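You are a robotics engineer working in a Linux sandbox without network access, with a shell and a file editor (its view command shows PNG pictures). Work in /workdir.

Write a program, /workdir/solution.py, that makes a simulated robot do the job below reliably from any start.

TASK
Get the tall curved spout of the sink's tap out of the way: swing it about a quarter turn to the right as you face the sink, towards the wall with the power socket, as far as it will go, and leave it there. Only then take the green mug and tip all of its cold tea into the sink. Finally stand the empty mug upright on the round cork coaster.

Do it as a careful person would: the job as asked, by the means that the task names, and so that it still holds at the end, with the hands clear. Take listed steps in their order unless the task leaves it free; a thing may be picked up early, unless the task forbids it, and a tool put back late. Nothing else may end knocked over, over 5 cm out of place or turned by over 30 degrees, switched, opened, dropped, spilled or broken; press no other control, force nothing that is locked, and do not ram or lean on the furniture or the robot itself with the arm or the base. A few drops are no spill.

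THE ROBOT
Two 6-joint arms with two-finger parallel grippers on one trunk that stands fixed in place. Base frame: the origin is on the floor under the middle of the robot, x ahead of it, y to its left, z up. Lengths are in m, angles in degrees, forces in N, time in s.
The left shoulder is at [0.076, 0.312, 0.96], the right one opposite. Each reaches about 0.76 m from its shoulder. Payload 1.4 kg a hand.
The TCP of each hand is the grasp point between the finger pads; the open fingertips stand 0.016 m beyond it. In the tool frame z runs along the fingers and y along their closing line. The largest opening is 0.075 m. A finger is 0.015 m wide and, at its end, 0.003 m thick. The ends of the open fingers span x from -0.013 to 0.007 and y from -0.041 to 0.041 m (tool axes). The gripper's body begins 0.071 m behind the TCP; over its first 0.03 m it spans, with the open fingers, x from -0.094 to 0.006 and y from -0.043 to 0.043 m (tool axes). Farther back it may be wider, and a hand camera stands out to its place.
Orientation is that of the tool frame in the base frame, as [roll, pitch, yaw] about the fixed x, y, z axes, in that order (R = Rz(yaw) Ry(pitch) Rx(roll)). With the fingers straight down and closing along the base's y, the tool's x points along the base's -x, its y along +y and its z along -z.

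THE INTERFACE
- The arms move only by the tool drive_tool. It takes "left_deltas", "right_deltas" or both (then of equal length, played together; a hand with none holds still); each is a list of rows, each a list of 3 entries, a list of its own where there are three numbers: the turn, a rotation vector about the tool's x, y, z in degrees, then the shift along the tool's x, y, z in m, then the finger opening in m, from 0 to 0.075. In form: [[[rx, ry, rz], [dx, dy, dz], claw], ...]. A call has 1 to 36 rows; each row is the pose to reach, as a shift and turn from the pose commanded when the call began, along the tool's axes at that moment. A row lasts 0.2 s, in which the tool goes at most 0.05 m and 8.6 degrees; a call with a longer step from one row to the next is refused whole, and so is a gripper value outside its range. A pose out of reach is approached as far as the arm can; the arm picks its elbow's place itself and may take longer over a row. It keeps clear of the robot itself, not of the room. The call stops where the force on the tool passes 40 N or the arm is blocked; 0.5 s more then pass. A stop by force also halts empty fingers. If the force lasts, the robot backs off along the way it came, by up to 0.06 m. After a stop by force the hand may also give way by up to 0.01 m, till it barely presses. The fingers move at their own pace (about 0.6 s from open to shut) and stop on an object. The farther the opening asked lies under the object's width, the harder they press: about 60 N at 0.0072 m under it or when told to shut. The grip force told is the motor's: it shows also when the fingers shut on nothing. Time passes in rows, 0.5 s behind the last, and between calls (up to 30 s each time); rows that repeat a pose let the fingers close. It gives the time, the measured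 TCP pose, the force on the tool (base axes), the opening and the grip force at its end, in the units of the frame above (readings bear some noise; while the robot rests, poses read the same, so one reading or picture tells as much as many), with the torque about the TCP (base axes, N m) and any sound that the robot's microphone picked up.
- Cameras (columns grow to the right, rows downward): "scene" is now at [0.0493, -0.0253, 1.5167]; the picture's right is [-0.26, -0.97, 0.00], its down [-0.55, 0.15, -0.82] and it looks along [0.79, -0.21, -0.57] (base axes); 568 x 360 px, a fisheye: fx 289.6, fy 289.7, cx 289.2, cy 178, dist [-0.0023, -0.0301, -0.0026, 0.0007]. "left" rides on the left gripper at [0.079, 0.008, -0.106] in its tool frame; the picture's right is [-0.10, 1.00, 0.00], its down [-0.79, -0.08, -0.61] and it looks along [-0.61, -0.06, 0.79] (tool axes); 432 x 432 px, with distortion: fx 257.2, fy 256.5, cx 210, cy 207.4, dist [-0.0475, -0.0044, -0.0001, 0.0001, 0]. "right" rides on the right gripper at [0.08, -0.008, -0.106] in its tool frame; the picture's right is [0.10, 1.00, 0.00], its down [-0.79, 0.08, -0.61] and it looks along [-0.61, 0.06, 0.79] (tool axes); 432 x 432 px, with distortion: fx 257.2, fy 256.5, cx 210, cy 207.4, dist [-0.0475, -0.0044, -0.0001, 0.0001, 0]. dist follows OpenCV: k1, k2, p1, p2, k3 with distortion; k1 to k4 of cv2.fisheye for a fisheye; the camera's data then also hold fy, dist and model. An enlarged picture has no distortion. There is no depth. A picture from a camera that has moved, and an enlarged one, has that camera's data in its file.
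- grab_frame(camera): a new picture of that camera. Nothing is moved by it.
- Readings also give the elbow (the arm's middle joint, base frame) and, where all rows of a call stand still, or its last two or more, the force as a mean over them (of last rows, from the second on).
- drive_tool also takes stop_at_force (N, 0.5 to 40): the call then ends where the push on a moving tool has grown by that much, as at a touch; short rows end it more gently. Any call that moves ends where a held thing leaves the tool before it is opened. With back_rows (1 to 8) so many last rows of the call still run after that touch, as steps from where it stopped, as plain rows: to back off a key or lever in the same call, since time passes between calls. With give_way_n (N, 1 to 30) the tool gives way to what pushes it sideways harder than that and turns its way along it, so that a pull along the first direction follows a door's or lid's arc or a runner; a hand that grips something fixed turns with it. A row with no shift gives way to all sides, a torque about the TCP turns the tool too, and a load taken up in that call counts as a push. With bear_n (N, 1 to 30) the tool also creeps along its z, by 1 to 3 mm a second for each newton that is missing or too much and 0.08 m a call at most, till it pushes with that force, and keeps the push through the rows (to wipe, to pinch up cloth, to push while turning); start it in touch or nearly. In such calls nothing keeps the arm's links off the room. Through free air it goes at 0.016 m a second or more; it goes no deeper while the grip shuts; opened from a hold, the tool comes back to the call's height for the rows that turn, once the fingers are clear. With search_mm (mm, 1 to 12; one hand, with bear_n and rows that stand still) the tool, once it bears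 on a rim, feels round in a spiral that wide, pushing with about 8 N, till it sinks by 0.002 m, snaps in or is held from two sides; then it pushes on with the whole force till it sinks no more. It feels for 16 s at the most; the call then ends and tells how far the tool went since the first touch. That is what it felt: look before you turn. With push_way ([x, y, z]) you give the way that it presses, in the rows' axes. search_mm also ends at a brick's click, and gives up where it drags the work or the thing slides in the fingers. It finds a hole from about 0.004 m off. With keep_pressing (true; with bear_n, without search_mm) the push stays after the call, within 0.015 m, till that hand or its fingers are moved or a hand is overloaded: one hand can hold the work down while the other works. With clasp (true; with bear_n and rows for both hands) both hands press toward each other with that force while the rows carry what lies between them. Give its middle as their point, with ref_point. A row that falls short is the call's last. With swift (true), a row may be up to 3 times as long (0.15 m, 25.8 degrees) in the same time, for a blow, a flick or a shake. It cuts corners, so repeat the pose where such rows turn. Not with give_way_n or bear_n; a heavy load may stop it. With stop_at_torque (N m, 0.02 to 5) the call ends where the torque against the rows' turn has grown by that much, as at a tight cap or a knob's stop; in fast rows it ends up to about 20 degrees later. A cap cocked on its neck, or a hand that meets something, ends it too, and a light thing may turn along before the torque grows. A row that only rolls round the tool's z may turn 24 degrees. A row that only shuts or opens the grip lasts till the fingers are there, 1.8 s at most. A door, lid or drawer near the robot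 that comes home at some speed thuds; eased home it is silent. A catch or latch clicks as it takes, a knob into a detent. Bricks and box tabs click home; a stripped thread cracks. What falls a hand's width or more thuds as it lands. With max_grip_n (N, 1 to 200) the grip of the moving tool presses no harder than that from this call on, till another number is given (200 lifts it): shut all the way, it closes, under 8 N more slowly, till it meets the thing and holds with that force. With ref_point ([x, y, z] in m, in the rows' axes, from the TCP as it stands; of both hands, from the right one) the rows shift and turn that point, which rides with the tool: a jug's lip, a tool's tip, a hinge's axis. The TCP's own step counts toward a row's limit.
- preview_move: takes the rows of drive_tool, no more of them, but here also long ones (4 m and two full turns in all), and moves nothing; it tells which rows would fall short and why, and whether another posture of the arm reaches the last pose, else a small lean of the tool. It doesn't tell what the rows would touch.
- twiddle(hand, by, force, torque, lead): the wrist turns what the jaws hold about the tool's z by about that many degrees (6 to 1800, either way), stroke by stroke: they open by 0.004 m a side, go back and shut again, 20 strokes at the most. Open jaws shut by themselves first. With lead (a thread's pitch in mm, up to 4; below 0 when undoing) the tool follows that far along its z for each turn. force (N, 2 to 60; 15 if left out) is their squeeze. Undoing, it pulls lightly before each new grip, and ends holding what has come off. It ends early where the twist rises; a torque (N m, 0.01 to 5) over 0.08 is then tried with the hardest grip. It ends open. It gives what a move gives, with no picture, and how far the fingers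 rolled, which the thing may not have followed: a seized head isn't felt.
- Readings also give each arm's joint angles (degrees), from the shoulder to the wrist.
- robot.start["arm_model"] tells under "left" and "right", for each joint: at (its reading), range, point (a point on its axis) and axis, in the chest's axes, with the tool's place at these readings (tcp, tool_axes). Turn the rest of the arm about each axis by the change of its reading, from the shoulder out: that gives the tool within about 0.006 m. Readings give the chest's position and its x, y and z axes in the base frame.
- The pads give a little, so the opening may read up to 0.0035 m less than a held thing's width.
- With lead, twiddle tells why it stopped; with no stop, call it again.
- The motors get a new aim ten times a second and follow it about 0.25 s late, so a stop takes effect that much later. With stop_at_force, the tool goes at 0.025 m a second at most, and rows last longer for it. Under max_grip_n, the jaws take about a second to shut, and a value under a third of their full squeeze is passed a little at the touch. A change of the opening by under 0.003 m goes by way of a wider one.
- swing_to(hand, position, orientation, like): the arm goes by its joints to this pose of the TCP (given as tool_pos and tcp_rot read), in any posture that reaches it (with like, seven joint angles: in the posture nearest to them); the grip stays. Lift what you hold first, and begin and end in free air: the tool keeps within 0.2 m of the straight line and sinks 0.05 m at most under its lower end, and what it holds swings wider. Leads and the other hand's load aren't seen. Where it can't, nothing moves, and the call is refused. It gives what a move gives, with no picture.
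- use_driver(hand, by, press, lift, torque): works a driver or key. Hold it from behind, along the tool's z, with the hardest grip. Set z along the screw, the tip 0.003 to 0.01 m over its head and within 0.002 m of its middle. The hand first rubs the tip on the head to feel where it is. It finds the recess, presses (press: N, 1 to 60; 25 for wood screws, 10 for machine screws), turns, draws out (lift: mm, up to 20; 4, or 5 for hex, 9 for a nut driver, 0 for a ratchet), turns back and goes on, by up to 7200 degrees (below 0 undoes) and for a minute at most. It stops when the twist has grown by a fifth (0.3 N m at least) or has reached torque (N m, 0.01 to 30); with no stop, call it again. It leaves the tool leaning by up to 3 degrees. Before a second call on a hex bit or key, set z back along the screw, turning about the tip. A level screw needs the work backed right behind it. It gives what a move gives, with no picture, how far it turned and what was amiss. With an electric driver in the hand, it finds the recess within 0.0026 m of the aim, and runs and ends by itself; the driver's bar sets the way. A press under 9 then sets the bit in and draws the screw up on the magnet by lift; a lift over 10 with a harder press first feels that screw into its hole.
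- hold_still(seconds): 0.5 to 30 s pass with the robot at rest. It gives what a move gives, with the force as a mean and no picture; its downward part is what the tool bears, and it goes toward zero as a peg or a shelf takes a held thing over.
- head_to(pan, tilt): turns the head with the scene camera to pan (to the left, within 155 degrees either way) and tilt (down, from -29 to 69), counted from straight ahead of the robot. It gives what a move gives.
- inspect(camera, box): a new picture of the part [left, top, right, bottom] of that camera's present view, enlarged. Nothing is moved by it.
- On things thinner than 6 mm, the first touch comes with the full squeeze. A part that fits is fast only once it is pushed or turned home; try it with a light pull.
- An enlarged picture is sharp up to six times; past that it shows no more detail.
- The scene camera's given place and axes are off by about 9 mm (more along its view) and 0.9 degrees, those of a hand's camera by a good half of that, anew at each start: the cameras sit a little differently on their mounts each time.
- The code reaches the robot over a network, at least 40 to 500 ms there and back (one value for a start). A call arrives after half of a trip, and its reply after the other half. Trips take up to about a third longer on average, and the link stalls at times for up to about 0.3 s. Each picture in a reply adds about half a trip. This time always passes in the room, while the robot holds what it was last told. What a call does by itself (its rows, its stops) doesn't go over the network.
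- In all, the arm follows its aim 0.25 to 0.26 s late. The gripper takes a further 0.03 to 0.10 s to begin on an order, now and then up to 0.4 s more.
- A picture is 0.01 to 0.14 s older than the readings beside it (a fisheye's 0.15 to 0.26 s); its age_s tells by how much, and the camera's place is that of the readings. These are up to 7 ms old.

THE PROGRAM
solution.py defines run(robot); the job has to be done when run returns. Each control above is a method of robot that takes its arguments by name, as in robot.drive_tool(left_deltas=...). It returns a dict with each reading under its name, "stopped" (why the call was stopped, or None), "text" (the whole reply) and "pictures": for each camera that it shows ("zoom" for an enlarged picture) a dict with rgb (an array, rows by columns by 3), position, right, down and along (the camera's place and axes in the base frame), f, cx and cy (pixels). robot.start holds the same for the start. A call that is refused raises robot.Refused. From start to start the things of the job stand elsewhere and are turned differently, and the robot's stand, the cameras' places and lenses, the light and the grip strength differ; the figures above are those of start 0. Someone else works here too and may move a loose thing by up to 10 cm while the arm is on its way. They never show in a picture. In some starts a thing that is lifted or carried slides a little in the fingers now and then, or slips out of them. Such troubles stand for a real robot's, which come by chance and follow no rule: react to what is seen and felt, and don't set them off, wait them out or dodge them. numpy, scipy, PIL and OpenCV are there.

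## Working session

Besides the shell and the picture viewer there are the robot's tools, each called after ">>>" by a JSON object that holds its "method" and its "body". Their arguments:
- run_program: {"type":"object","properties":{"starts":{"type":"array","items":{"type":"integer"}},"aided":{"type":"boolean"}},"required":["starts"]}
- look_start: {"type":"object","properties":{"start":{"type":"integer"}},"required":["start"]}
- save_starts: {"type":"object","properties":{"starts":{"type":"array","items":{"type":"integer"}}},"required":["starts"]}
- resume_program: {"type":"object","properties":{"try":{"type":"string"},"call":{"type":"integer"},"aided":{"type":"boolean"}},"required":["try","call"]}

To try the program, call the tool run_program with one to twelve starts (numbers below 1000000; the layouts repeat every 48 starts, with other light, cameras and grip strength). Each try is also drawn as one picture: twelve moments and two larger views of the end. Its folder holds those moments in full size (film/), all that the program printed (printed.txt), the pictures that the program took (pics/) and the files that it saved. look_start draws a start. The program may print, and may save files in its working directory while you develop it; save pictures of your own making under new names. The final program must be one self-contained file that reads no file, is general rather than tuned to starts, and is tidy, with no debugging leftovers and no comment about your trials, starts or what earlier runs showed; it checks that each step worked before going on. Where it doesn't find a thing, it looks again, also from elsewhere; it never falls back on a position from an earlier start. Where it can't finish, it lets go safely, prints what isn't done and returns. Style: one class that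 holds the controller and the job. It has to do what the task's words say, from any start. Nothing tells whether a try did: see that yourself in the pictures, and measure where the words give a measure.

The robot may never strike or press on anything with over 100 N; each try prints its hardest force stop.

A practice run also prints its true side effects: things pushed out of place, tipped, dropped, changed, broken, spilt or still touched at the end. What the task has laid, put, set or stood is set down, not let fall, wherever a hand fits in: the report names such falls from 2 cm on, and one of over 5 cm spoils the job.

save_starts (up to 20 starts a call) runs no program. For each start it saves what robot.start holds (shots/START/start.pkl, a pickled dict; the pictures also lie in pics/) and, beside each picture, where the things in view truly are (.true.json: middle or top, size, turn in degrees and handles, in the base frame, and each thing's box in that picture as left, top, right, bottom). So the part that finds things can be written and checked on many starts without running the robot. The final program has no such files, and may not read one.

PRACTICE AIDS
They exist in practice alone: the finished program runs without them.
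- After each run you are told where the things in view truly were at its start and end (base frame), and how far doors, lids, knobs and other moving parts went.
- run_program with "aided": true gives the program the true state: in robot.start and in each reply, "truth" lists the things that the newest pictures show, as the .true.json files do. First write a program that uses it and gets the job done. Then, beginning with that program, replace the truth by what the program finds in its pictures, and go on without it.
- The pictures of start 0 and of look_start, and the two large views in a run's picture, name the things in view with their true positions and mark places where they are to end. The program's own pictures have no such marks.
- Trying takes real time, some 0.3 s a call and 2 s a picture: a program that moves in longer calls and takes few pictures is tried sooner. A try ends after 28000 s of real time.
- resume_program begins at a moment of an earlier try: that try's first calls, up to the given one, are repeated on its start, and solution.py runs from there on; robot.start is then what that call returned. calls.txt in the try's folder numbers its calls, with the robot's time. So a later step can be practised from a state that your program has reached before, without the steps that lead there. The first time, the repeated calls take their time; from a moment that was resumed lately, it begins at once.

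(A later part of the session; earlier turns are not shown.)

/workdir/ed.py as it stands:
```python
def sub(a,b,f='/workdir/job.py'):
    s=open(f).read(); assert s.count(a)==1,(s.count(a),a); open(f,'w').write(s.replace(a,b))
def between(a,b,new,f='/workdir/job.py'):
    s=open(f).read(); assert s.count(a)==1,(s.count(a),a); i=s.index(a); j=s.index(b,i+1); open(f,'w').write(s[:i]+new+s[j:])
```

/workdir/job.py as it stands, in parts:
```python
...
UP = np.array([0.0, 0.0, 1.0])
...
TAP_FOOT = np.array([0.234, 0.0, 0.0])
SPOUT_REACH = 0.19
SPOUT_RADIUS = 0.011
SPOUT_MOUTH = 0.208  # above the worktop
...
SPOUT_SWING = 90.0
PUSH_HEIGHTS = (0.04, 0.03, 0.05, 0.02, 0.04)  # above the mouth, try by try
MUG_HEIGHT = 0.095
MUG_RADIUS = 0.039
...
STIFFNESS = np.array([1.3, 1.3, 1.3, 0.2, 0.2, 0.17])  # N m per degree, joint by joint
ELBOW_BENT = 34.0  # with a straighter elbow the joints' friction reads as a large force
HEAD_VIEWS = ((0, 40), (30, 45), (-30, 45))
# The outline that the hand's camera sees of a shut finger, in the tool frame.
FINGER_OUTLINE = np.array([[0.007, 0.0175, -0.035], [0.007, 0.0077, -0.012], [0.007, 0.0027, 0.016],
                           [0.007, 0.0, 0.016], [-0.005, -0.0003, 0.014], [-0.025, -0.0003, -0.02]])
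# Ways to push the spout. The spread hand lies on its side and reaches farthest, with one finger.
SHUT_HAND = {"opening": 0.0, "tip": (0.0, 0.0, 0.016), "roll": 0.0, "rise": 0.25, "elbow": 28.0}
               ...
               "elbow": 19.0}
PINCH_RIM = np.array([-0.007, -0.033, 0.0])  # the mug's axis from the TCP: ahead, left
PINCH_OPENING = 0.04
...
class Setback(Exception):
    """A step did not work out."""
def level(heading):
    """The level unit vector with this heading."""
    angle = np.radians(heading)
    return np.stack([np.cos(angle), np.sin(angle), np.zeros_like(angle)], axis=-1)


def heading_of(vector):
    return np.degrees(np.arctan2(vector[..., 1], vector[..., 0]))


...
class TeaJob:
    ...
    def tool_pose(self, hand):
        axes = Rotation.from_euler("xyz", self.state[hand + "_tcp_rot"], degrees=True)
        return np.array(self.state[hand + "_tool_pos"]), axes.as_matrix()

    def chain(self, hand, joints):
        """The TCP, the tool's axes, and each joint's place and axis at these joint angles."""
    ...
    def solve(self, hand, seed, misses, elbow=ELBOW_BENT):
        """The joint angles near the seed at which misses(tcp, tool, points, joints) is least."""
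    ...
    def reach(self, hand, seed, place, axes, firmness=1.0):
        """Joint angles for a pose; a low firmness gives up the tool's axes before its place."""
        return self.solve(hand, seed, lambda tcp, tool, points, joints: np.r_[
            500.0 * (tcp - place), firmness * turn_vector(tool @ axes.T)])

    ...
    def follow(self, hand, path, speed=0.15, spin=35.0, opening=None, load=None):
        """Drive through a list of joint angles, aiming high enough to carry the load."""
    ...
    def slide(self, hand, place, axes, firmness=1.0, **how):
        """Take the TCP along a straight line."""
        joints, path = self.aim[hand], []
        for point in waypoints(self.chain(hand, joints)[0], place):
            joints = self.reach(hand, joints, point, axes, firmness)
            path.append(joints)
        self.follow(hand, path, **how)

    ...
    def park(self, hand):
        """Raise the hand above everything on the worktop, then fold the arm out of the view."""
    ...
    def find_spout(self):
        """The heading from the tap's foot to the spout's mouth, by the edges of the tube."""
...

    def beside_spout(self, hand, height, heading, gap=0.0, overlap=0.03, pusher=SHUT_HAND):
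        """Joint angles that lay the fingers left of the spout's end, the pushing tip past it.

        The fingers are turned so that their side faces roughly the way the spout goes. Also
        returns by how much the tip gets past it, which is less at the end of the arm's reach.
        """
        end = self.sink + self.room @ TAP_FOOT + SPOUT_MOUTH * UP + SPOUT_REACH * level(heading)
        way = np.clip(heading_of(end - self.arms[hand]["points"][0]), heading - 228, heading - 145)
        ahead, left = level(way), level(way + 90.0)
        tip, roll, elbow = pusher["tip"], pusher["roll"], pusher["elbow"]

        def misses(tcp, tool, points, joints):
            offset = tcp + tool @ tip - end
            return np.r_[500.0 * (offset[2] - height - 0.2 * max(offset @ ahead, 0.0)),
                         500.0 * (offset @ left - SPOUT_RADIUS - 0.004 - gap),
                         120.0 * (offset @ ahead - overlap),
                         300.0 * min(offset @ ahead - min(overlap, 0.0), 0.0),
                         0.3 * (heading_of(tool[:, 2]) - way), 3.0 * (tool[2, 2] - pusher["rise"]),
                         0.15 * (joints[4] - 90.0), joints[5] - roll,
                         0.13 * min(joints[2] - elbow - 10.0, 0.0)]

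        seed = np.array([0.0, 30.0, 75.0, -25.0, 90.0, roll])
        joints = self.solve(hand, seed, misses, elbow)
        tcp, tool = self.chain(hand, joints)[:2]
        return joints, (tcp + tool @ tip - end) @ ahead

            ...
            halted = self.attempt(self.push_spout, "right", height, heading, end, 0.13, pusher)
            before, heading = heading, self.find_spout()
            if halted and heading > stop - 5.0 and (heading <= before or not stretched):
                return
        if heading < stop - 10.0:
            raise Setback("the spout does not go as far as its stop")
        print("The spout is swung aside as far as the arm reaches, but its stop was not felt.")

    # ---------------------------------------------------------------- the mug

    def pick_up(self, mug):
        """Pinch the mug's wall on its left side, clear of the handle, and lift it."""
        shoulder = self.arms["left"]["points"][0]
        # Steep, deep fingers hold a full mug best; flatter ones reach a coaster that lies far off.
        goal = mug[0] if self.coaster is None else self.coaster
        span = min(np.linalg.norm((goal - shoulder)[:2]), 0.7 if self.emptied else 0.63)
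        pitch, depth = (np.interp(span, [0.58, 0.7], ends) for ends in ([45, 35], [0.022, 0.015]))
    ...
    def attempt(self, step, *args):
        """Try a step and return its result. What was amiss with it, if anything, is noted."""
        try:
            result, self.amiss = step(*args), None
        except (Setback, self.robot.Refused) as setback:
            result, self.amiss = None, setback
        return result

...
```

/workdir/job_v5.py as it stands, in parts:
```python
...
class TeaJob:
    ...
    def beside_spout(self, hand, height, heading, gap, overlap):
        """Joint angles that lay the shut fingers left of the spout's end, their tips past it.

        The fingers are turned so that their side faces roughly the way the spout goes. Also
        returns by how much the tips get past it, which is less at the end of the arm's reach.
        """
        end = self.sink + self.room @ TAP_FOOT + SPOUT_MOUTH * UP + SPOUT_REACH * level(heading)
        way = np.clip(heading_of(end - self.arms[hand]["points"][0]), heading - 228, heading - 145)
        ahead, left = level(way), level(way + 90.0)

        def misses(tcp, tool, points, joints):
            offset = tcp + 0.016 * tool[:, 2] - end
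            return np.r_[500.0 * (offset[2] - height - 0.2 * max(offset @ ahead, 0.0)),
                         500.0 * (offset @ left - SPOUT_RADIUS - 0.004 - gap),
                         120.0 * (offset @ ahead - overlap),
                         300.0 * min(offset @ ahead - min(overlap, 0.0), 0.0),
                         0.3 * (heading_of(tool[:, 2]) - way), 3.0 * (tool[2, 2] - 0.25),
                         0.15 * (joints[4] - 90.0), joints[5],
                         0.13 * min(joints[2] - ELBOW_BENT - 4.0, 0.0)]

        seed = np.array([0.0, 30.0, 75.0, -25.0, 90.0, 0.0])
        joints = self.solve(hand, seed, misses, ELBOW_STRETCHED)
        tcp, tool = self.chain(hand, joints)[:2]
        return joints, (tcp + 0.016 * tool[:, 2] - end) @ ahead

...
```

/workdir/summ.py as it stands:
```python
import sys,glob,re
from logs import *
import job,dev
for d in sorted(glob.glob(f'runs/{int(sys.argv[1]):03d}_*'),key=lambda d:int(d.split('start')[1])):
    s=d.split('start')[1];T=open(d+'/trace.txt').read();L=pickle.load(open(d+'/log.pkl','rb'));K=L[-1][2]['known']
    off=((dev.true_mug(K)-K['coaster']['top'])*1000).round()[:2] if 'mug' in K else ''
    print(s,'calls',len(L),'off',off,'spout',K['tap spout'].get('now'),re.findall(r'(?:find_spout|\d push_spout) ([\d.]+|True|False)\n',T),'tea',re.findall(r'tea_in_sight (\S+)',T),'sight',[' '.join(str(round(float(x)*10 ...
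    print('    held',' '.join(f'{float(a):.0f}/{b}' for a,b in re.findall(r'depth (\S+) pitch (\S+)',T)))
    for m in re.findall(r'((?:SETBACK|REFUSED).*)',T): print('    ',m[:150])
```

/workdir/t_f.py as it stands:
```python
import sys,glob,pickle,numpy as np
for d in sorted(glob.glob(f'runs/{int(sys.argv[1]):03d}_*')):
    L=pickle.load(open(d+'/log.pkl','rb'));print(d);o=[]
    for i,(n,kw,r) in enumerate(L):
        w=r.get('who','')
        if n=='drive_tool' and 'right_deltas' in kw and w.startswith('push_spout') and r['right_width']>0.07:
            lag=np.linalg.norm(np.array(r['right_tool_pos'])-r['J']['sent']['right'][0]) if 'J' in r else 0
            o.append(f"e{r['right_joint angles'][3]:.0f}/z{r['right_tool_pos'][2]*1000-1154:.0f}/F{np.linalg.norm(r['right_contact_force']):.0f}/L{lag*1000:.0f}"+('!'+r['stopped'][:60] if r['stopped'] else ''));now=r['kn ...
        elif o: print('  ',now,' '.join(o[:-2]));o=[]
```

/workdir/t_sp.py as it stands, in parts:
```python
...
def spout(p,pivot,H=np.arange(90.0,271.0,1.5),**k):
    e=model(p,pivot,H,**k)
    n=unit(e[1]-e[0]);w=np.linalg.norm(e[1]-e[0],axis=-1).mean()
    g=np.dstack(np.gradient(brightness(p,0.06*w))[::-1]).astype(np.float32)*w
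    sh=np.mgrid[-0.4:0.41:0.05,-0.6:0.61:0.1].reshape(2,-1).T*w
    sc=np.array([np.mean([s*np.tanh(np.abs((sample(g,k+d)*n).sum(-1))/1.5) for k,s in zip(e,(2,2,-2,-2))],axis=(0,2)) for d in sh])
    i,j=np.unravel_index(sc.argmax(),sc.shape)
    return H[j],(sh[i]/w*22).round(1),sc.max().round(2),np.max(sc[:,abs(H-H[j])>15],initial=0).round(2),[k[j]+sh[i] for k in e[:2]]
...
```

```bash
cd /workdir && cat > e.py <<'EOF'
from ed import *
sub('''PUSH_HEIGHTS = (0.04, 0.03, 0.05, 0.02, 0.04)  # above the mouth, try by try
''','')
between('# Ways to push the spout','PINCH_RIM = np','''# Ways to push the spout. The spread hand lies on its side and reaches farther, with one finger.
SHUT_HAND = {"opening": 0.0, "tip": (0.0, 0.0, 0.016), "roll": 0.0, "rise": 0.25}
SPREAD_HAND = {"opening": 0.075, "tip": (0.004, 0.039, 0.016), "roll": -90.0, "rise": 0.5}
# Push by push the arm reaches farther: nearer to the spout's mouth, and with a straighter elbow.
PUSHES = [dict(SHUT_HAND, height=height, elbow=elbow)
          for height, elbow in ((0.04, 28), (0.03, 28), (0.02, 28), (0.02, 24), (0.03, 19))]
''')
between('    def beside_spout(self','    # ---------------------------------------------------------------- the mug','''    def beside_spout(self, hand, push, heading, gap=0.0, overlap=0.03):
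        """Joint angles that lay the fingers left of the spout's end, the pushing tip past it.

        The fingers are turned so that their side faces roughly the way the spout goes. Also
        returns by how much the tip gets past it, which is less at the end of the arm's reach.
        """
        end = self.sink + self.room @ TAP_FOOT + SPOUT_MOUTH * UP + SPOUT_REACH * level(heading)
        way = np.clip(heading_of(end - self.arms[hand]["points"][0]), heading - 228, heading - 145)
        ahead, left = level(way), level(way + 90.0)

        def misses(tcp, tool, points, joints):
            offset = tcp + tool @ push["tip"] - end
            return np.r_[500.0 * (offset[2] - push["height"] - 0.2 * max(offset @ ahead, 0.0)),
                         500.0 * (offset @ left - SPOUT_RADIUS - 0.004 - gap),
                         120.0 * (offset @ ahead - overlap),
                         300.0 * min(offset @ ahead - min(overlap, 0.0), 0.0),
                         0.3 * (heading_of(tool[:, 2]) - way), 3.0 * (tool[2, 2] - push["rise"]),
                         0.15 * (joints[4] - 90.0), joints[5] - push["roll"],
                         0.13 * min(joints[2] - push["elbow"] - 10.0, 0.0)]

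        seed = np.array([0.0, 30.0, 75.0, -25.0, 90.0, push["roll"]])
        joints = self.solve(hand, seed, misses, push["elbow"])
        tcp, tool = self.chain(hand, joints)[:2]
        return joints, (tcp + tool @ push["tip"] - end) @ ahead

    def push_spout(self, hand, push, start, end, overrun=0.0):
        """Push the spout round from one heading to another, then on by at most the overrun.

        Returns whether the fingers were brought to a halt.
        """
        # Fingers that advance while the spout still comes towards them would wedge it.
        least = np.clip(self.beside_spout(hand, push, start)[1] - 0.003, 0.007, 0.018)

        def beside(heading, gap, farther=0.0):
            overlap = np.interp(heading, [150.0, 195.0, 225.0], [0.028, least, 0.04]) + farther
            return self.beside_spout(hand, push, heading, gap, overlap)[0]

        arc = [beside(heading, 0.0) for heading in np.linspace(start, end, 16)]
        stages = np.array_split(arc, int((end - start) / 25.0) + 1)
        stages += [[beside(end, -extra, 0.2 * extra)] for extra in np.arange(0.025, overrun, 0.025)]
        try:
            self.follow(hand, [beside(start, 0.04, by) for by in (-0.16, -0.1, -0.05, 0.0)],
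                        opening=push["opening"])
            for stage in stages:
                self.follow(hand, stage, speed=0.04)
                lag = np.linalg.norm(self.tool_pose(hand)[0] - self.sent[hand][0])
                if self.state["stopped"] or lag > 0.062:
                    return True
            return False
        finally:
            tcp, tool = self.tool_pose(hand)
            left, back = level(heading_of(tool[:, 2]) + np.array([90.0, 180.0]))
            self.slide(hand, tcp + 0.008 * left + 0.015 * back, tool, speed=0.05)
            self.slide(hand, tcp + 0.02 * left + 0.16 * back, tool)
            self.park(hand)

    def swing_spout(self):
        """Swing the spout to the right until it is both felt and seen to be at its stop."""
        heading = self.find_spout()
        stop = heading + SPOUT_SWING
        # At full stretch the fingers can stick on the spout, so a halt takes a second try.
        stretched = self.beside_spout("right", PUSHES[0], stop)[1] < 0.015
        for push in PUSHES:
            left, right = (self.beside_spout(hand, push, heading)[1] for hand in ("left", "right"))
            if right < min(left, 0.026) and stop - heading > 60.0:
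                self.attempt(self.push_spout, "left", push, heading, heading + 30.0)
                heading = self.find_spout()
            if stretched and stop - heading < 20.0:
                push = {**push, **SPREAD_HAND}
            halted = self.attempt(self.push_spout, "right", push, heading, max(heading, stop), 0.13)
            before, heading = heading, self.find_spout()
            if halted and heading > stop - 5.0 and (heading <= before or not stretched):
                return
        if heading < stop - 10.0:
            raise Setback("the spout does not go as far as its stop")
        print("The spout is swung aside as far as the arm reaches, but its stop was not felt.")

''')
EOF
python3 e.py; awk 'length>100{print FILENAME": "FNR}' job.py; python3 -c "import job"
```

```text
(no output)
```

>>> {"method": "run_program", "body": {"starts": [47,57,95,143,80,128,108,116,112,87,153,127], "aided": true}}

```text
start 47: the program ran to its end; ended at 204 s after 88 calls; force stops 0; side effects: none; picture: runs/037_start47/film.png
truly, at the start (base frame, m): tap spout middle [0.861, 0.013, 1.182], turned to -30.0 degrees (shut 0.0, open 60.0); mug middle [0.5, 0.323, 0.957], turned 104.0 degrees; sink bowl middle [0.695, -0.026, 0.752], turned -90.0 degrees; coaster top [0.652, 0.296, 0.916], turned -12.0 degrees; sponge middle [0.498, 0.53, 0.926]; coaster middle [0.652, 0.296, 0.913], turned -12.0 degrees; mug middle [0.538, -0.59, 0.957], turned -120.0 degrees
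truly, at the end (base frame, m): tap spout middle [0.888, -0.092, 1.182], turned to 59.0 degrees (shut 0.0, open 60.0); mug middle [0.5, 0.323, 0.957], turned 104.0 degrees; sink bowl middle [0.695, -0.026, 0.752], turned -90.0 degrees; coaster top [0.652, 0.296, 0.916], turned -12.0 degrees; sponge middle [0.498, 0.53, 0.926]; mug middle [0.538, -0.59, 0.957], turned -120.0 degrees; teapot lid middle [0.557, -0.794, 1.039], turned -100.0 degrees; teapot middle [0.558, -0.79, 0.969], turned -100.0 degrees; kitchen scale middle [0.578, 0.73, 0.919], turned -90.0 degrees
truly, parts that move: tap spout turns from 0 (shut) to 60 (open) degrees: -30 at the start, -30 to 59 on the way, 59 at the end; kitchen scale tare button slides from 0 (shut) to 2 (open) mm: -0 at the start, -0 to -0 on the way, -0 at the end; tap lever turns from 0 (shut) to 40 (open) degrees: -0 at the start, -0 to -0 on the way, -0 at the end
The spout is swung aside as far as the arm reaches, but its stop was not felt.

start 57: the program ran to its end; ended at 178 s after 73 calls; force stops 1, the hardest at 40 N; side effects: none; picture: runs/037_start57/film.png
truly, at the start (base frame, m): tap spout middle [0.861, -0.187, 1.182], turned to -30.0 degrees (shut 0.0, open 60.0); mug middle [0.463, 0.185, 0.957], turned 130.0 degrees; sink bowl middle [0.695, -0.226, 0.752], turned -90.0 degrees; coaster top [0.653, 0.112, 0.916], turned 83.0 degrees; sponge middle [0.498, 0.33, 0.926]; kitchen scale tare button middle [0.492, 0.475, 0.929], slid to -0.0 (shut 0.0, open 0.002); kitchen scale middle [0.578, 0.53, 0.919], turned -90.0 degrees; top service counter drawer middle [0.625, 0.443, 0.779], slid to 0.0 (shut 0.0, open 0.475); coaster middle [0.653, 0.112, 0.913], turned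 83.0 degrees; tumbler middle [0.721, 0.32, 0.956], turned -90.0 degrees; second service counter drawer middle [0.625, 0.443, 0.635], slid to 0.0 (shut 0.0, open 0.475)
truly, at the end (base frame, m): tap spout middle [0.889, -0.293, 1.182], turned to 59.8 degrees (shut 0.0, open 60.0); mug middle [0.463, 0.185, 0.957], turned 130.0 degrees; sink bowl middle [0.695, -0.226, 0.752], turned -90.0 degrees; coaster top [0.653, 0.112, 0.916], turned 83.0 degrees; kitchen scale tare button middle [0.492, 0.475, 0.929], slid to -0.0 (shut 0.0, open 0.002); sponge middle [0.498, 0.33, 0.926]; kitchen scale middle [0.578, 0.53, 0.919], turned -90.0 degrees; mug middle [0.538, -0.79, 0.957], turned -120.0 degrees
truly, parts that move: tap spout turns from 0 (shut) to 60 (open) degrees: -30 at the start, -30 to 59.8 on the way, 59.8 at the end; kitchen scale tare button slides from 0 (shut) to 2 (open) mm: -0 at the start, -0 to -0 on the way, -0 at the end; top service counter drawer slides from 0 (shut) to 475 (open) mm: 0 at the start, 0 to 0 on the way, 0 at the end; second service counter drawer slides from 0 (shut) to 475 (open) mm: 0 at the start, 0 to 0 on the way, 0 at the end; tap lever turns from 0 (shut) to 40 (open) degrees: -0 at the start, -0 to -0 on the way, -0 at the end
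The spout is swung aside as far as the arm reaches, but its stop was not felt.

start 95: the program ran to its end; ended at 213 s after 88 calls; force stops 0; side effects: none; picture: runs/037_start95/film.png
truly, at the start (base frame, m): tap spout middle [0.861, 0.013, 1.182], turned to -30.0 degrees (shut 0.0, open 60.0); mug middle [0.5, 0.323, 0.957], turned 104.0 degrees; sink bowl middle [0.695, -0.026, 0.752], turned -90.0 degrees; coaster top [0.652, 0.296, 0.916], turned -12.0 degrees; sponge middle [0.498, 0.53, 0.926]; coaster middle [0.652, 0.296, 0.913], turned -12.0 degrees; mug middle [0.538, -0.59, 0.957], turned -120.0 degrees
truly, at the end (base frame, m): tap spout middle [0.887, -0.092, 1.182], turned to 58.0 degrees (shut 0.0, open 60.0); mug middle [0.5, 0.323, 0.957], turned 104.0 degrees; sink bowl middle [0.695, -0.026, 0.752], turned -90.0 degrees; coaster top [0.652, 0.296, 0.916], turned -12.0 degrees; sponge middle [0.498, 0.53, 0.926]; mug middle [0.538, -0.59, 0.957], turned -120.0 degrees; teapot lid middle [0.557, -0.794, 1.039], turned -100.0 degrees; teapot middle [0.558, -0.79, 0.969], turned -100.0 degrees; kitchen scale middle [0.578, 0.73, 0.919], turned -90.0 degrees
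truly, parts that move: tap spout turns from 0 (shut) to 60 (open) degrees: -30 at the start, -30 to 58 on the way, 58 at the end; kitchen scale tare button slides from 0 (shut) to 2 (open) mm: -0 at the start, -0 to -0 on the way, -0 at the end; tap lever turns from 0 (shut) to 40 (open) degrees: -0 at the start, -0 to -0 on the way, -0 at the end
The spout is swung aside as far as the arm reaches, but its stop was not felt.

start 143: the program ran to its end; ended at 217 s after 88 calls; force stops 0; side effects: none; picture: runs/037_start143/film.png
truly, at the start (base frame, m): tap spout middle [0.861, 0.013, 1.182], turned to -30.0 degrees (shut 0.0, open 60.0); mug middle [0.5, 0.323, 0.957], turned 104.0 degrees; sink bowl middle [0.695, -0.026, 0.752], turned -90.0 degrees; coaster top [0.652, 0.296, 0.916], turned -12.0 degrees; sponge middle [0.498, 0.53, 0.926]; coaster middle [0.652, 0.296, 0.913], turned -12.0 degrees; mug middle [0.538, -0.59, 0.957], turned -120.0 degrees
truly, at the end (base frame, m): tap spout middle [0.888, -0.093, 1.182], turned to 59.1 degrees (shut 0.0, open 60.0); mug middle [0.5, 0.323, 0.957], turned 104.0 degrees; sink bowl middle [0.695, -0.026, 0.752], turned -90.0 degrees; coaster top [0.652, 0.296, 0.916], turned -12.0 degrees; sponge middle [0.498, 0.53, 0.926]; mug middle [0.538, -0.59, 0.957], turned -120.0 degrees; teapot lid middle [0.557, -0.794, 1.039], turned -100.0 degrees; kitchen scale middle [0.578, 0.73, 0.919], turned -90.0 degrees; teapot middle [0.558, -0.79, 0.969], turned -100.0 degrees
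truly, parts that move: tap spout turns from 0 (shut) to 60 (open) degrees: -30 at the start, -30 to 59.1 on the way, 59.1 at the end; kitchen scale tare button slides from 0 (shut) to 2 (open) mm: -0 at the start, -0 to -0 on the way, -0 at the end; tap lever turns from 0 (shut) to 40 (open) degrees: -0 at the start, -0 to -0 on the way, -0 at the end
The spout is swung aside as far as the arm reaches, but its stop was not felt.

start 80: the program ran to its end; ended at 117 s after 45 calls; force stops 0; side effects: none; picture: runs/037_start80/film.png
truly, at the start (base frame, m): tap spout middle [0.861, 0.013, 1.182], turned to -30.0 degrees (shut 0.0, open 60.0); mug middle [0.433, 0.301, 0.957], turned 140.0 degrees; sink bowl middle [0.695, -0.026, 0.752], turned -90.0 degrees; coaster top [0.627, 0.296, 0.916], turned 125.0 degrees; coaster middle [0.627, 0.296, 0.913], turned 125.0 degrees; sponge middle [0.498, 0.53, 0.926]; mug middle [0.538, -0.59, 0.957], turned -120.0 degrees
truly, at the end (base frame, m): tap spout middle [0.889, -0.093, 1.182], turned to 60.0 degrees (shut 0.0, open 60.0); mug middle [0.433, 0.301, 0.957], turned 140.0 degrees; sink bowl middle [0.695, -0.026, 0.752], turned -90.0 degrees; coaster top [0.627, 0.296, 0.916], turned 125.0 degrees; sponge middle [0.498, 0.53, 0.926]; mug middle [0.538, -0.59, 0.957], turned -120.0 degrees; teapot lid middle [0.557, -0.794, 1.039], turned -100.0 degrees; teapot middle [0.558, -0.79, 0.969], turned -100.0 degrees; kitchen scale middle [0.578, 0.73, 0.919], turned -90.0 degrees
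truly, parts that move: tap spout turns from 0 (shut) to 60 (open) degrees: -30 at the start, -30 to 60 on the way, 60 at the end; kitchen scale tare button slides from 0 (shut) to 2 (open) mm: -0 at the start, -0 to -0 on the way, -0 at the end; tap lever turns from 0 (shut) to 40 (open) degrees: -0 at the start, -0 to -0 on the way, -0 at the end

start 128: the program ran to its end; ended at 104 s after 45 calls; force stops 0; side effects: none; picture: runs/037_start128/film.png
truly, at the start (base frame, m): tap spout middle [0.861, 0.013, 1.182], turned to -30.0 degrees (shut 0.0, open 60.0); mug middle [0.433, 0.301, 0.957], turned 140.0 degrees; sink bowl middle [0.695, -0.026, 0.752], turned -90.0 degrees; coaster top [0.627, 0.296, 0.916], turned 125.0 degrees; coaster middle [0.627, 0.296, 0.913], turned 125.0 degrees; mug middle [0.538, -0.59, 0.957], turned -120.0 degrees
truly, at the end (base frame, m): tap spout middle [0.889, -0.093, 1.182], turned to 60.0 degrees (shut 0.0, open 60.0); mug middle [0.433, 0.301, 0.957], turned 140.0 degrees; sink bowl middle [0.695, -0.026, 0.752], turned -90.0 degrees; coaster top [0.627, 0.296, 0.916], turned 125.0 degrees; sponge middle [0.498, 0.53, 0.926]; mug middle [0.538, -0.59, 0.957], turned -120.0 degrees; teapot lid middle [0.557, -0.794, 1.039], turned -100.0 degrees; teapot middle [0.558, -0.79, 0.969], turned -100.0 degrees; kitchen scale middle [0.578, 0.73, 0.919], turned -90.0 degrees
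truly, parts that move: tap spout turns from 0 (shut) to 60 (open) degrees: -30 at the start, -30 to 60 on the way, 60 at the end; kitchen scale tare button slides from 0 (shut) to 2 (open) mm: -0 at the start, -0 to -0 on the way, -0 at the end; tap lever turns from 0 (shut) to 40 (open) degrees: -0 at the start, -0 to -0 on the way, -0 at the end

start 108: the program ran to its end; ended at 117 s after 48 calls; force stops 0; side effects: none; picture: runs/037_start108/film.png
truly, at the start (base frame, m): tap spout middle [0.861, 0.013, 1.182], turned to -30.0 degrees (shut 0.0, open 60.0); mug middle [0.476, 0.401, 0.957], turned -162.0 degrees; sink bowl middle [0.695, -0.026, 0.752], turned -90.0 degrees; coaster top [0.713, 0.297, 0.916], turned -147.0 degrees; sponge middle [0.498, 0.53, 0.926]; mug middle [0.538, -0.59, 0.957], turned -120.0 degrees; coaster middle [0.713, 0.297, 0.913], turned -147.0 degrees; kitchen scale tare button middle [0.492, 0.675, 0.929], slid to -0.0 (shut 0.0, open 0.002)
truly, at the end (base frame, m): tap spout middle [0.889, -0.093, 1.182], turned to 60.0 degrees (shut 0.0, open 60.0); mug middle [0.476, 0.401, 0.957], turned -162.0 degrees; sink bowl middle [0.695, -0.026, 0.752], turned -90.0 degrees; coaster top [0.713, 0.297, 0.916], turned -147.0 degrees; sponge middle [0.498, 0.53, 0.926]; mug middle [0.538, -0.59, 0.957], turned -120.0 degrees; teapot lid middle [0.557, -0.794, 1.039], turned -100.0 degrees; teapot middle [0.558, -0.79, 0.969], turned -100.0 degrees
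truly, parts that move: tap spout turns from 0 (shut) to 60 (open) degrees: -30 at the start, -30 to 60 on the way, 60 at the end; kitchen scale tare button slides from 0 (shut) to 2 (open) mm: -0 at the start, -0 to -0 on the way, -0 at the end; tap lever turns from 0 (shut) to 40 (open) degrees: -0 at the start, -0 to -0 on the way, -0 at the end

start 116: the program ran to its end; ended at 121 s after 47 calls; force stops 0; side effects: none; picture: runs/037_start116/film.png
truly, at the start (base frame, m): tap spout middle [0.861, 0.013, 1.182], turned to -30.0 degrees (shut 0.0, open 60.0); mug middle [0.497, 0.406, 0.957], turned -177.0 degrees; sink bowl middle [0.695, -0.026, 0.752], turned -90.0 degrees; coaster top [0.774, 0.36, 0.916], turned 91.0 degrees; sponge middle [0.498, 0.53, 0.926]; mug middle [0.538, -0.59, 0.957], turned -120.0 degrees
truly, at the end (base frame, m): tap spout middle [0.889, -0.093, 1.182], turned to 60.0 degrees (shut 0.0, open 60.0); mug middle [0.497, 0.406, 0.957], turned -177.0 degrees; sink bowl middle [0.695, -0.026, 0.752], turned -90.0 degrees; coaster top [0.774, 0.36, 0.916], turned 91.0 degrees; sponge middle [0.498, 0.53, 0.926]; mug middle [0.538, -0.59, 0.957], turned -120.0 degrees; teapot lid middle [0.557, -0.794, 1.039], turned -100.0 degrees; teapot middle [0.558, -0.79, 0.969], turned -100.0 degrees; kitchen scale middle [0.578, 0.73, 0.919], turned -90.0 degrees
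truly, parts that move: tap spout turns from 0 (shut) to 60 (open) degrees: -30 at the start, -30 to 60 on the way, 60 at the end; kitchen scale tare button slides from 0 (shut) to 2 (open) mm: -0 at the start, -0 to -0 on the way, -0 at the end; tap lever turns from 0 (shut) to 40 (open) degrees: -0 at the start, -0 to -0 on the way, -0 at the end

start 112: the program ran to its end; ended at 115 s after 47 calls; force stops 0; side effects: none; picture: runs/037_start112/film.png
truly, at the start (base frame, m): tap spout middle [0.861, 0.013, 1.182], turned to -30.0 degrees (shut 0.0, open 60.0); mug middle [0.511, 0.358, 0.957], turned 66.0 degrees; sink bowl middle [0.695, -0.026, 0.752], turned -90.0 degrees; coaster top [0.678, 0.4, 0.916], turned -75.0 degrees; sponge middle [0.498, 0.53, 0.926]; mug middle [0.538, -0.59, 0.957], turned -120.0 degrees; coaster middle [0.678, 0.4, 0.913], turned -75.0 degrees; kitchen scale tare button middle [0.492, 0.675, 0.929], slid to -0.0 (shut 0.0, open 0.002)
truly, at the end (base frame, m): tap spout middle [0.889, -0.093, 1.182], turned to 60.0 degrees (shut 0.0, open 60.0); mug middle [0.511, 0.358, 0.957], turned 66.0 degrees; sink bowl middle [0.695, -0.026, 0.752], turned -90.0 degrees; coaster top [0.678, 0.4, 0.916], turned -75.0 degrees; sponge middle [0.498, 0.53, 0.926]; mug middle [0.538, -0.59, 0.957], turned -120.0 degrees; teapot lid middle [0.557, -0.794, 1.039], turned -100.0 degrees; teapot middle [0.558, -0.79, 0.969], turned -100.0 degrees; kitchen scale middle [0.578, 0.73, 0.919], turned -90.0 degrees
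truly, parts that move: tap spout turns from 0 (shut) to 60 (open) degrees: -30 at the start, -30 to 60 on the way, 60 at the end; kitchen scale tare button slides from 0 (shut) to 2 (open) mm: -0 at the start, -0 to -0 on the way, -0 at the end; tap lever turns from 0 (shut) to 40 (open) degrees: -0 at the start, -0 to -0 on the way, -0 at the end

start 87: the program ran to its end; ended at 89 s after 40 calls; force stops 0; side effects: none; picture: runs/037_start87/film.png
truly, at the start (base frame, m): tap spout middle [0.861, -0.187, 1.182], turned to -30.0 degrees (shut 0.0, open 60.0); mug middle [0.476, 0.193, 0.957], turned 116.0 degrees; sink bowl middle [0.695, -0.226, 0.752], turned -90.0 degrees; coaster top [0.67, 0.163, 0.916], turned 129.0 degrees; sponge middle [0.498, 0.33, 0.926]; kitchen scale tare button middle [0.492, 0.475, 0.929], slid to -0.0 (shut 0.0, open 0.002); kitchen scale middle [0.578, 0.53, 0.919], turned -90.0 degrees; top service counter drawer middle [0.625, 0.443, 0.779], slid to 0.0 (shut 0.0, open 0.475); tumbler middle [0.678, 0.369, 0.956], turned -90.0 degrees; coaster middle [0.67, 0.163, 0.913], turned 129.0 degrees; second service counter drawer middle [0.625, 0.443, 0.635], slid to 0.0 (shut 0.0, open 0.475)
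truly, at the end (base frame, m): tap spout middle [0.889, -0.293, 1.182], turned to 60.0 degrees (shut 0.0, open 60.0); mug middle [0.476, 0.193, 0.957], turned 116.0 degrees; sink bowl middle [0.695, -0.226, 0.752], turned -90.0 degrees; coaster top [0.67, 0.163, 0.916], turned 129.0 degrees; kitchen scale tare button middle [0.492, 0.475, 0.929], slid to -0.0 (shut 0.0, open 0.002); sponge middle [0.498, 0.33, 0.926]; kitchen scale middle [0.578, 0.53, 0.919], turned -90.0 degrees; mug middle [0.538, -0.79, 0.957], turned -120.0 degrees
truly, parts that move: tap spout turns from 0 (shut) to 60 (open) degrees: -30 at the start, -30 to 60 on the way, 60 at the end; kitchen scale tare button slides from 0 (shut) to 2 (open) mm: -0 at the start, -0 to -0 on the way, -0 at the end; top service counter drawer slides from 0 (shut) to 475 (open) mm: 0 at the start, 0 to 0 on the way, 0 at the end; second service counter drawer slides from 0 (shut) to 475 (open) mm: 0 at the start, 0 to 0 on the way, 0 at the end; tap lever turns from 0 (shut) to 40 (open) degrees: -0 at the start, -0 to -0 on the way, -0 at the end

start 153: the program ran to its end; ended at 175 s after 71 calls; force stops 2, the hardest at 40 N; side effects: none; picture: runs/037_start153/film.png
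truly, at the start (base frame, m): tap spout middle [0.861, -0.187, 1.182], turned to -30.0 degrees (shut 0.0, open 60.0); mug middle [0.463, 0.185, 0.957], turned 130.0 degrees; sink bowl middle [0.695, -0.226, 0.752], turned -90.0 degrees; coaster top [0.653, 0.112, 0.916], turned 83.0 degrees; sponge middle [0.498, 0.33, 0.926]; kitchen scale middle [0.578, 0.53, 0.919], turned -90.0 degrees; top service counter drawer middle [0.625, 0.443, 0.779], slid to 0.0 (shut 0.0, open 0.475); coaster middle [0.653, 0.112, 0.913], turned 83.0 degrees; tumbler middle [0.721, 0.32, 0.956], turned -90.0 degrees; second service counter drawer middle [0.625, 0.443, 0.635], slid to 0.0 (shut 0.0, open 0.475)
truly, at the end (base frame, m): tap spout middle [0.889, -0.293, 1.182], turned to 59.7 degrees (shut 0.0, open 60.0); mug middle [0.463, 0.185, 0.957], turned 130.0 degrees; sink bowl middle [0.695, -0.226, 0.752], turned -90.0 degrees; coaster top [0.653, 0.112, 0.916], turned 83.0 degrees; sponge middle [0.498, 0.33, 0.926]; kitchen scale middle [0.578, 0.53, 0.919], turned -90.0 degrees; mug middle [0.538, -0.79, 0.957], turned -120.0 degrees
truly, parts that move: tap spout turns from 0 (shut) to 60 (open) degrees: -30 at the start, -30 to 59.8 on the way, 59.7 at the end; top service counter drawer slides from 0 (shut) to 475 (open) mm: 0 at the start, 0 to 0 on the way, 0 at the end; second service counter drawer slides from 0 (shut) to 475 (open) mm: 0 at the start, 0 to 0 on the way, 0 at the end; kitchen scale tare button slides from 0 (shut) to 2 (open) mm: -0 at the start, -0 to -0 on the way, -0 at the end; tap lever turns from 0 (shut) to 40 (open) degrees: -0 at the start, -0 to -0 on the way, -0 at the end
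The spout is swung aside as far as the arm reaches, but its stop was not felt.

start 127: the program ran to its end; ended at 72 s after 34 calls; force stops 0; side effects: none; picture: runs/037_start127/film.png
truly, at the start (base frame, m): tap spout middle [0.811, 0.063, 1.182], turned to -30.0 degrees (shut 0.0, open 60.0); mug middle [0.451, 0.354, 0.957], turned 59.0 degrees; sink bowl middle [0.644, 0.024, 0.752], turned -90.0 degrees; coaster top [0.689, 0.385, 0.916], turned -71.0 degrees; mug middle [0.488, -0.54, 0.957], turned -120.0 degrees; sponge middle [0.448, 0.58, 0.926]; teapot middle [0.508, -0.74, 0.969], turned -100.0 degrees; teapot lid middle [0.507, -0.744, 1.039], turned -100.0 degrees; tumbler middle [0.628, 0.528, 0.956], turned -90.0 degrees; coaster middle [0.689, 0.385, 0.913], turned -71.0 degrees
truly, at the end (base frame, m): tap spout middle [0.839, -0.043, 1.182], turned to 60.0 degrees (shut 0.0, open 60.0); mug middle [0.451, 0.354, 0.957], turned 59.0 degrees; sink bowl middle [0.644, 0.024, 0.752], turned -90.0 degrees; coaster top [0.689, 0.385, 0.916], turned -71.0 degrees; sponge middle [0.448, 0.58, 0.926]; mug middle [0.488, -0.54, 0.957], turned -120.0 degrees; teapot lid middle [0.507, -0.744, 1.039], turned -100.0 degrees; teapot middle [0.508, -0.74, 0.969], turned -100.0 degrees; tumbler middle [0.628, 0.528, 0.956], turned -90.0 degrees; kitchen scale middle [0.528, 0.78, 0.919], turned -90.0 degrees
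truly, parts that move: tap spout turns from 0 (shut) to 60 (open) degrees: -30 at the start, -30 to 60 on the way, 60 at the end; kitchen scale tare button slides from 0 (shut) to 2 (open) mm: -0 at the start, -0 to -0 on the way, -0 at the end; tap lever turns from 0 (shut) to 40 (open) degrees: -0 at the start, -0 to -0 on the way, -0 at the end
```

```bash
cd /workdir && python3 t_f.py 37; python3 summ.py 37 | grep -v held
```

```text
runs/037_start108
   60.0 e30/z28/F4/L6 e27/z27/F9/L5 e29/z20/F4/L13 e28/z21/F7/L34 e28/z22/F10/L56 e27/z22/F10/L77
runs/037_start112
   60.0 e28/z30/F15/L8 e28/z22/F5/L2 e28/z24/F3/L21 e28/z23/F4/L43 e28/z23/F13/L64
runs/037_start116
   60.0 e29/z29/F9/L7 e28/z20/F4/L4 e28/z21/F5/L24 e28/z21/F12/L46 e28/z21/F9/L68
runs/037_start127
runs/037_start128
   60.0 e30/z22/F14/L2 e28/z23/F6/L7 e29/z22/F6/L28 e29/z22/F13/L49 e29/z23/F13/L70
runs/037_start143
   56.8 e27/z36/F8/L9 e28/z21/F2/L4 e28/z21/F2/L3 e28/z21/F9/L3 e28/z21/F2/L3 e26/z21/F2/L3 e27/z22/F2/L1
   58.4 e27/z8/F10/L10 e27/z8/F2/L8 e28/z6/F5/L9 e25/z8/F3/L6 e27/z6/F2/L8 e29/z4/F4/L9 e28/z7/F1/L6
   58.4 e24/z18/F7/L3 e22/z6/F7/L10 e26/z11/F12/L4 e23/z11/F2/L4 e25/z7/F3/L6 e25/z8/F1/L6 e26/z4/F4/L9
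   59.1 e20/z9/F9/L17 e20/z23/F3/L3 e18/z26/F2/L2 e17/z29/F2/L6 e21/z18/F1/L6 e17/z46/F6/L25 e20/z12/F5/L10
runs/037_start153
   59.7 e29/z20/F13/L3 e28/z14/F5/L8 e28/z12/F9/L10 e28/z12/F7/L9 e29/z12/F7/L8 e28/z24/F11/L7 e29/z9/F1/L9
   59.7 e31/z11/F14/L4 e29/z10/F3/L4 e29/z11/F9/L2 e28/z13/F4/L3 e29/z4/F2/L7 e28/z6/F8/L4 e28/z7/F4/L3
   59.7 e26/z23/F14/L9 e25/z10/F12/L4 e24/z7/F4/L6 e25/z-27/F13/L0!stopped in row 6 (right hand): the force on the tool passed 
   59.7 e23/z45/F13/L23 e26/z-65/F25/L0!stopped in row 6 (right hand): the force on the tool passed 
runs/037_start47
   57.4 e27/z32/F9/L9 e27/z22/F1/L2 e28/z20/F2/L4 e29/z18/F1/L4 e29/z17/F1/L5 e28/z19/F3/L3 e29/z18/F1/L2
   58.9 e25/z6/F10/L7 e27/z6/F2/L7 e28/z6/F13/L6 e29/z5/F3/L8 e29/z9/F2/L3 e27/z11/F0/L2 e27/z12/F3/L3
   59.0 e24/z13/F11/L1 e24/z6/F2/L7 e25/z6/F2/L6 e25/z9/F1/L4 e25/z8/F2/L5 e24/z9/F0/L3 e23/z7/F7/L5
   59.0 e18/z1/F1/L22 e20/z18/F3/L4 e20/z19/F1/L4 e21/z13/F3/L9 e21/z23/F6/L3 e21/z21/F6/L2 e22/z14/F1/L7
runs/037_start57
   59.4 e31/z32/F17/L10 e27/z27/F8/L6 e29/z12/F2/L12 e28/z23/F6/L5 e28/z15/F5/L5 e28/z14/F6/L6 e28/z18/F2/L3
   59.8 e29/z23/F14/L10 e28/z20/F3/L8 e29/z11/F11/L4 e28/z10/F6/L2 e29/z5/F12/L6 e28/z4/F4/L6 e28/z-1/F3/L10
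   59.8 e27/z20/F15/L7 e25/z5/F8/L8 e26/z4/F2/L9 e25/z18/F6/L8 e25/z12/F11/L3 e25/z5/F3/L5 e25/z7/F11/L3
   59.8 e24/z32/F11/L9 e25/z-23/F7/L0!stopped in row 7 (right hand): the force on the tool passed 
runs/037_start80
   60.0 e31/z18/F15/L3 e28/z28/F10/L8 e28/z26/F6/L26 e28/z26/F15/L47 e28/z26/F11/L68
runs/037_start87
   60.0 e29/z19/F3/L6 e27/z26/F2/L4 e27/z26/F7/L19 e28/z25/F5/L40 e27/z26/F14/L61 e27/z25/F8/L82
runs/037_start95
   57.2 e28/z26/F10/L3 e27/z18/F5/L7 e27/z18/F1/L5 e29/z18/F13/L5 e27/z22/F11/L2 e29/z19/F10/L3 e27/z20/F2/L3
   57.2 e28/z29/F6/L16 e28/z20/F1/L7 e29/z17/F2/L4 e29/z15/F2/L3 e26/z17/F4/L5 e28/z17/F1/L5 e29/z13/F4/L2
   58.0 e24/z8/F10/L7 e25/z10/F3/L4 e24/z14/F1/L2 e24/z12/F1/L3 e26/z10/F7/L4 e24/z12/F1/L3 e24/z13/F10/L2
   58.0 e21/z-6/F2/L31 e20/z22/F3/L3 e18/z26/F8/L3 e21/z18/F3/L5 e23/z23/F3/L2 e18/z31/F4/L10 e23/z15/F3/L7
47 calls 89 off [-147.    9.] spout 59.0 ['150.0', 'False', '175.5', 'False', '234.0', 'False', '237.0', 'False', '238.5', 'False', '238.5', 'False', '238.5'] tea [] sight []
57 calls 74 off [-178.   58.] spout 59.8 ['150.0', 'True', '238.5', 'False', '240.0', 'False', '240.0', 'False', '240.0', '240.0'] tea [] sight []
     SETBACK the right arm stopped in row 7 (right hand): the force on the tool passed its limit at 40 N (the readings are from after the stop); the comman
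80 calls 46 off [-179.   -7.] spout 60.0 ['148.5', 'False', '178.5', 'True', '238.5', 'True', '238.5'] tea [] sight []
87 calls 41 off [-186.   13.] spout 60.0 ['150.0', 'False', '241.5', 'True', '241.5'] tea [] sight []
95 calls 89 off [-147.    9.] spout 58.0 ['150.0', 'False', '178.5', 'False', '234.0', 'False', '237.0', 'False', '237.0', 'False', '238.5', 'False', '238.5'] tea [] sight []
108 calls 49 off [-219.  110.] spout 60.0 ['148.5', 'False', '178.5', 'False', '240.0', 'True', '240.0'] tea [] sight []
112 calls 48 off [-175.  -59.] spout 60.0 ['148.5', 'False', '178.5', 'False', '240.0', 'True', '240.0'] tea [] sight []
116 calls 48 off [-258.   47.] spout 60.0 ['148.5', 'False', '177.0', 'False', '240.0', 'True', '240.0'] tea [] sight []
127 calls 35 off [-248.  -47.] spout 60.0 ['150.0', 'False', '183.0', 'True', '240.0'] tea [] sight []
128 calls 46 off [-179.   -7.] spout 60.0 ['148.5', 'False', '178.5', 'True', '238.5', 'True', '238.5'] tea [] sight []
143 calls 89 off [-147.    9.] spout 59.1 ['151.5', 'False', '178.5', 'False', '231.0', 'False', '234.0', 'False', '237.0', 'False', '237.0', 'False', '237.0'] tea [] sight []
153 calls 72 off [-178.   58.] spout 59.7 ['150.0', 'True', '241.5', 'False', '241.5', 'False', '241.5', '241.5', '238.5'] tea [] sight []
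     SETBACK the right arm stopped in row 6 (right hand): the force on the tool passed its limit at 40 N (the readings are from after the stop); the comman
     SETBACK the right arm stopped in row 6 (right hand): the force on the tool passed its limit at 40 N (the readings are from after the stop); the comman
```

```bash
cd /workdir && cat > e.py <<'EOF'
from ed import *
between('# Push by push','PINCH_RIM = np','''# Heights above the spout's mouth: the lower it pushes, the farther the arm reaches.
PUSHES = [dict(SHUT_HAND, height=height) for height in (0.04, 0.03, 0.02, 0.01, 0.003)]
''')
sub('''ELBOW_BENT = 34.0  # with a straighter elbow the joints' friction reads as a large force
''','''ELBOW_BENT = 34.0  # with a straighter elbow the joints' friction reads as a large force
ELBOW_STRETCHED = 28.0
''')
sub('push["elbow"] - 10.0','ELBOW_BENT - 4.0')
sub('misses, push["elbow"])','misses, ELBOW_STRETCHED)')
EOF
python3 e.py; awk 'length>100{print FILENAME": "FNR}' job.py; python3 -c "import job"
```

```text
(no output)
```

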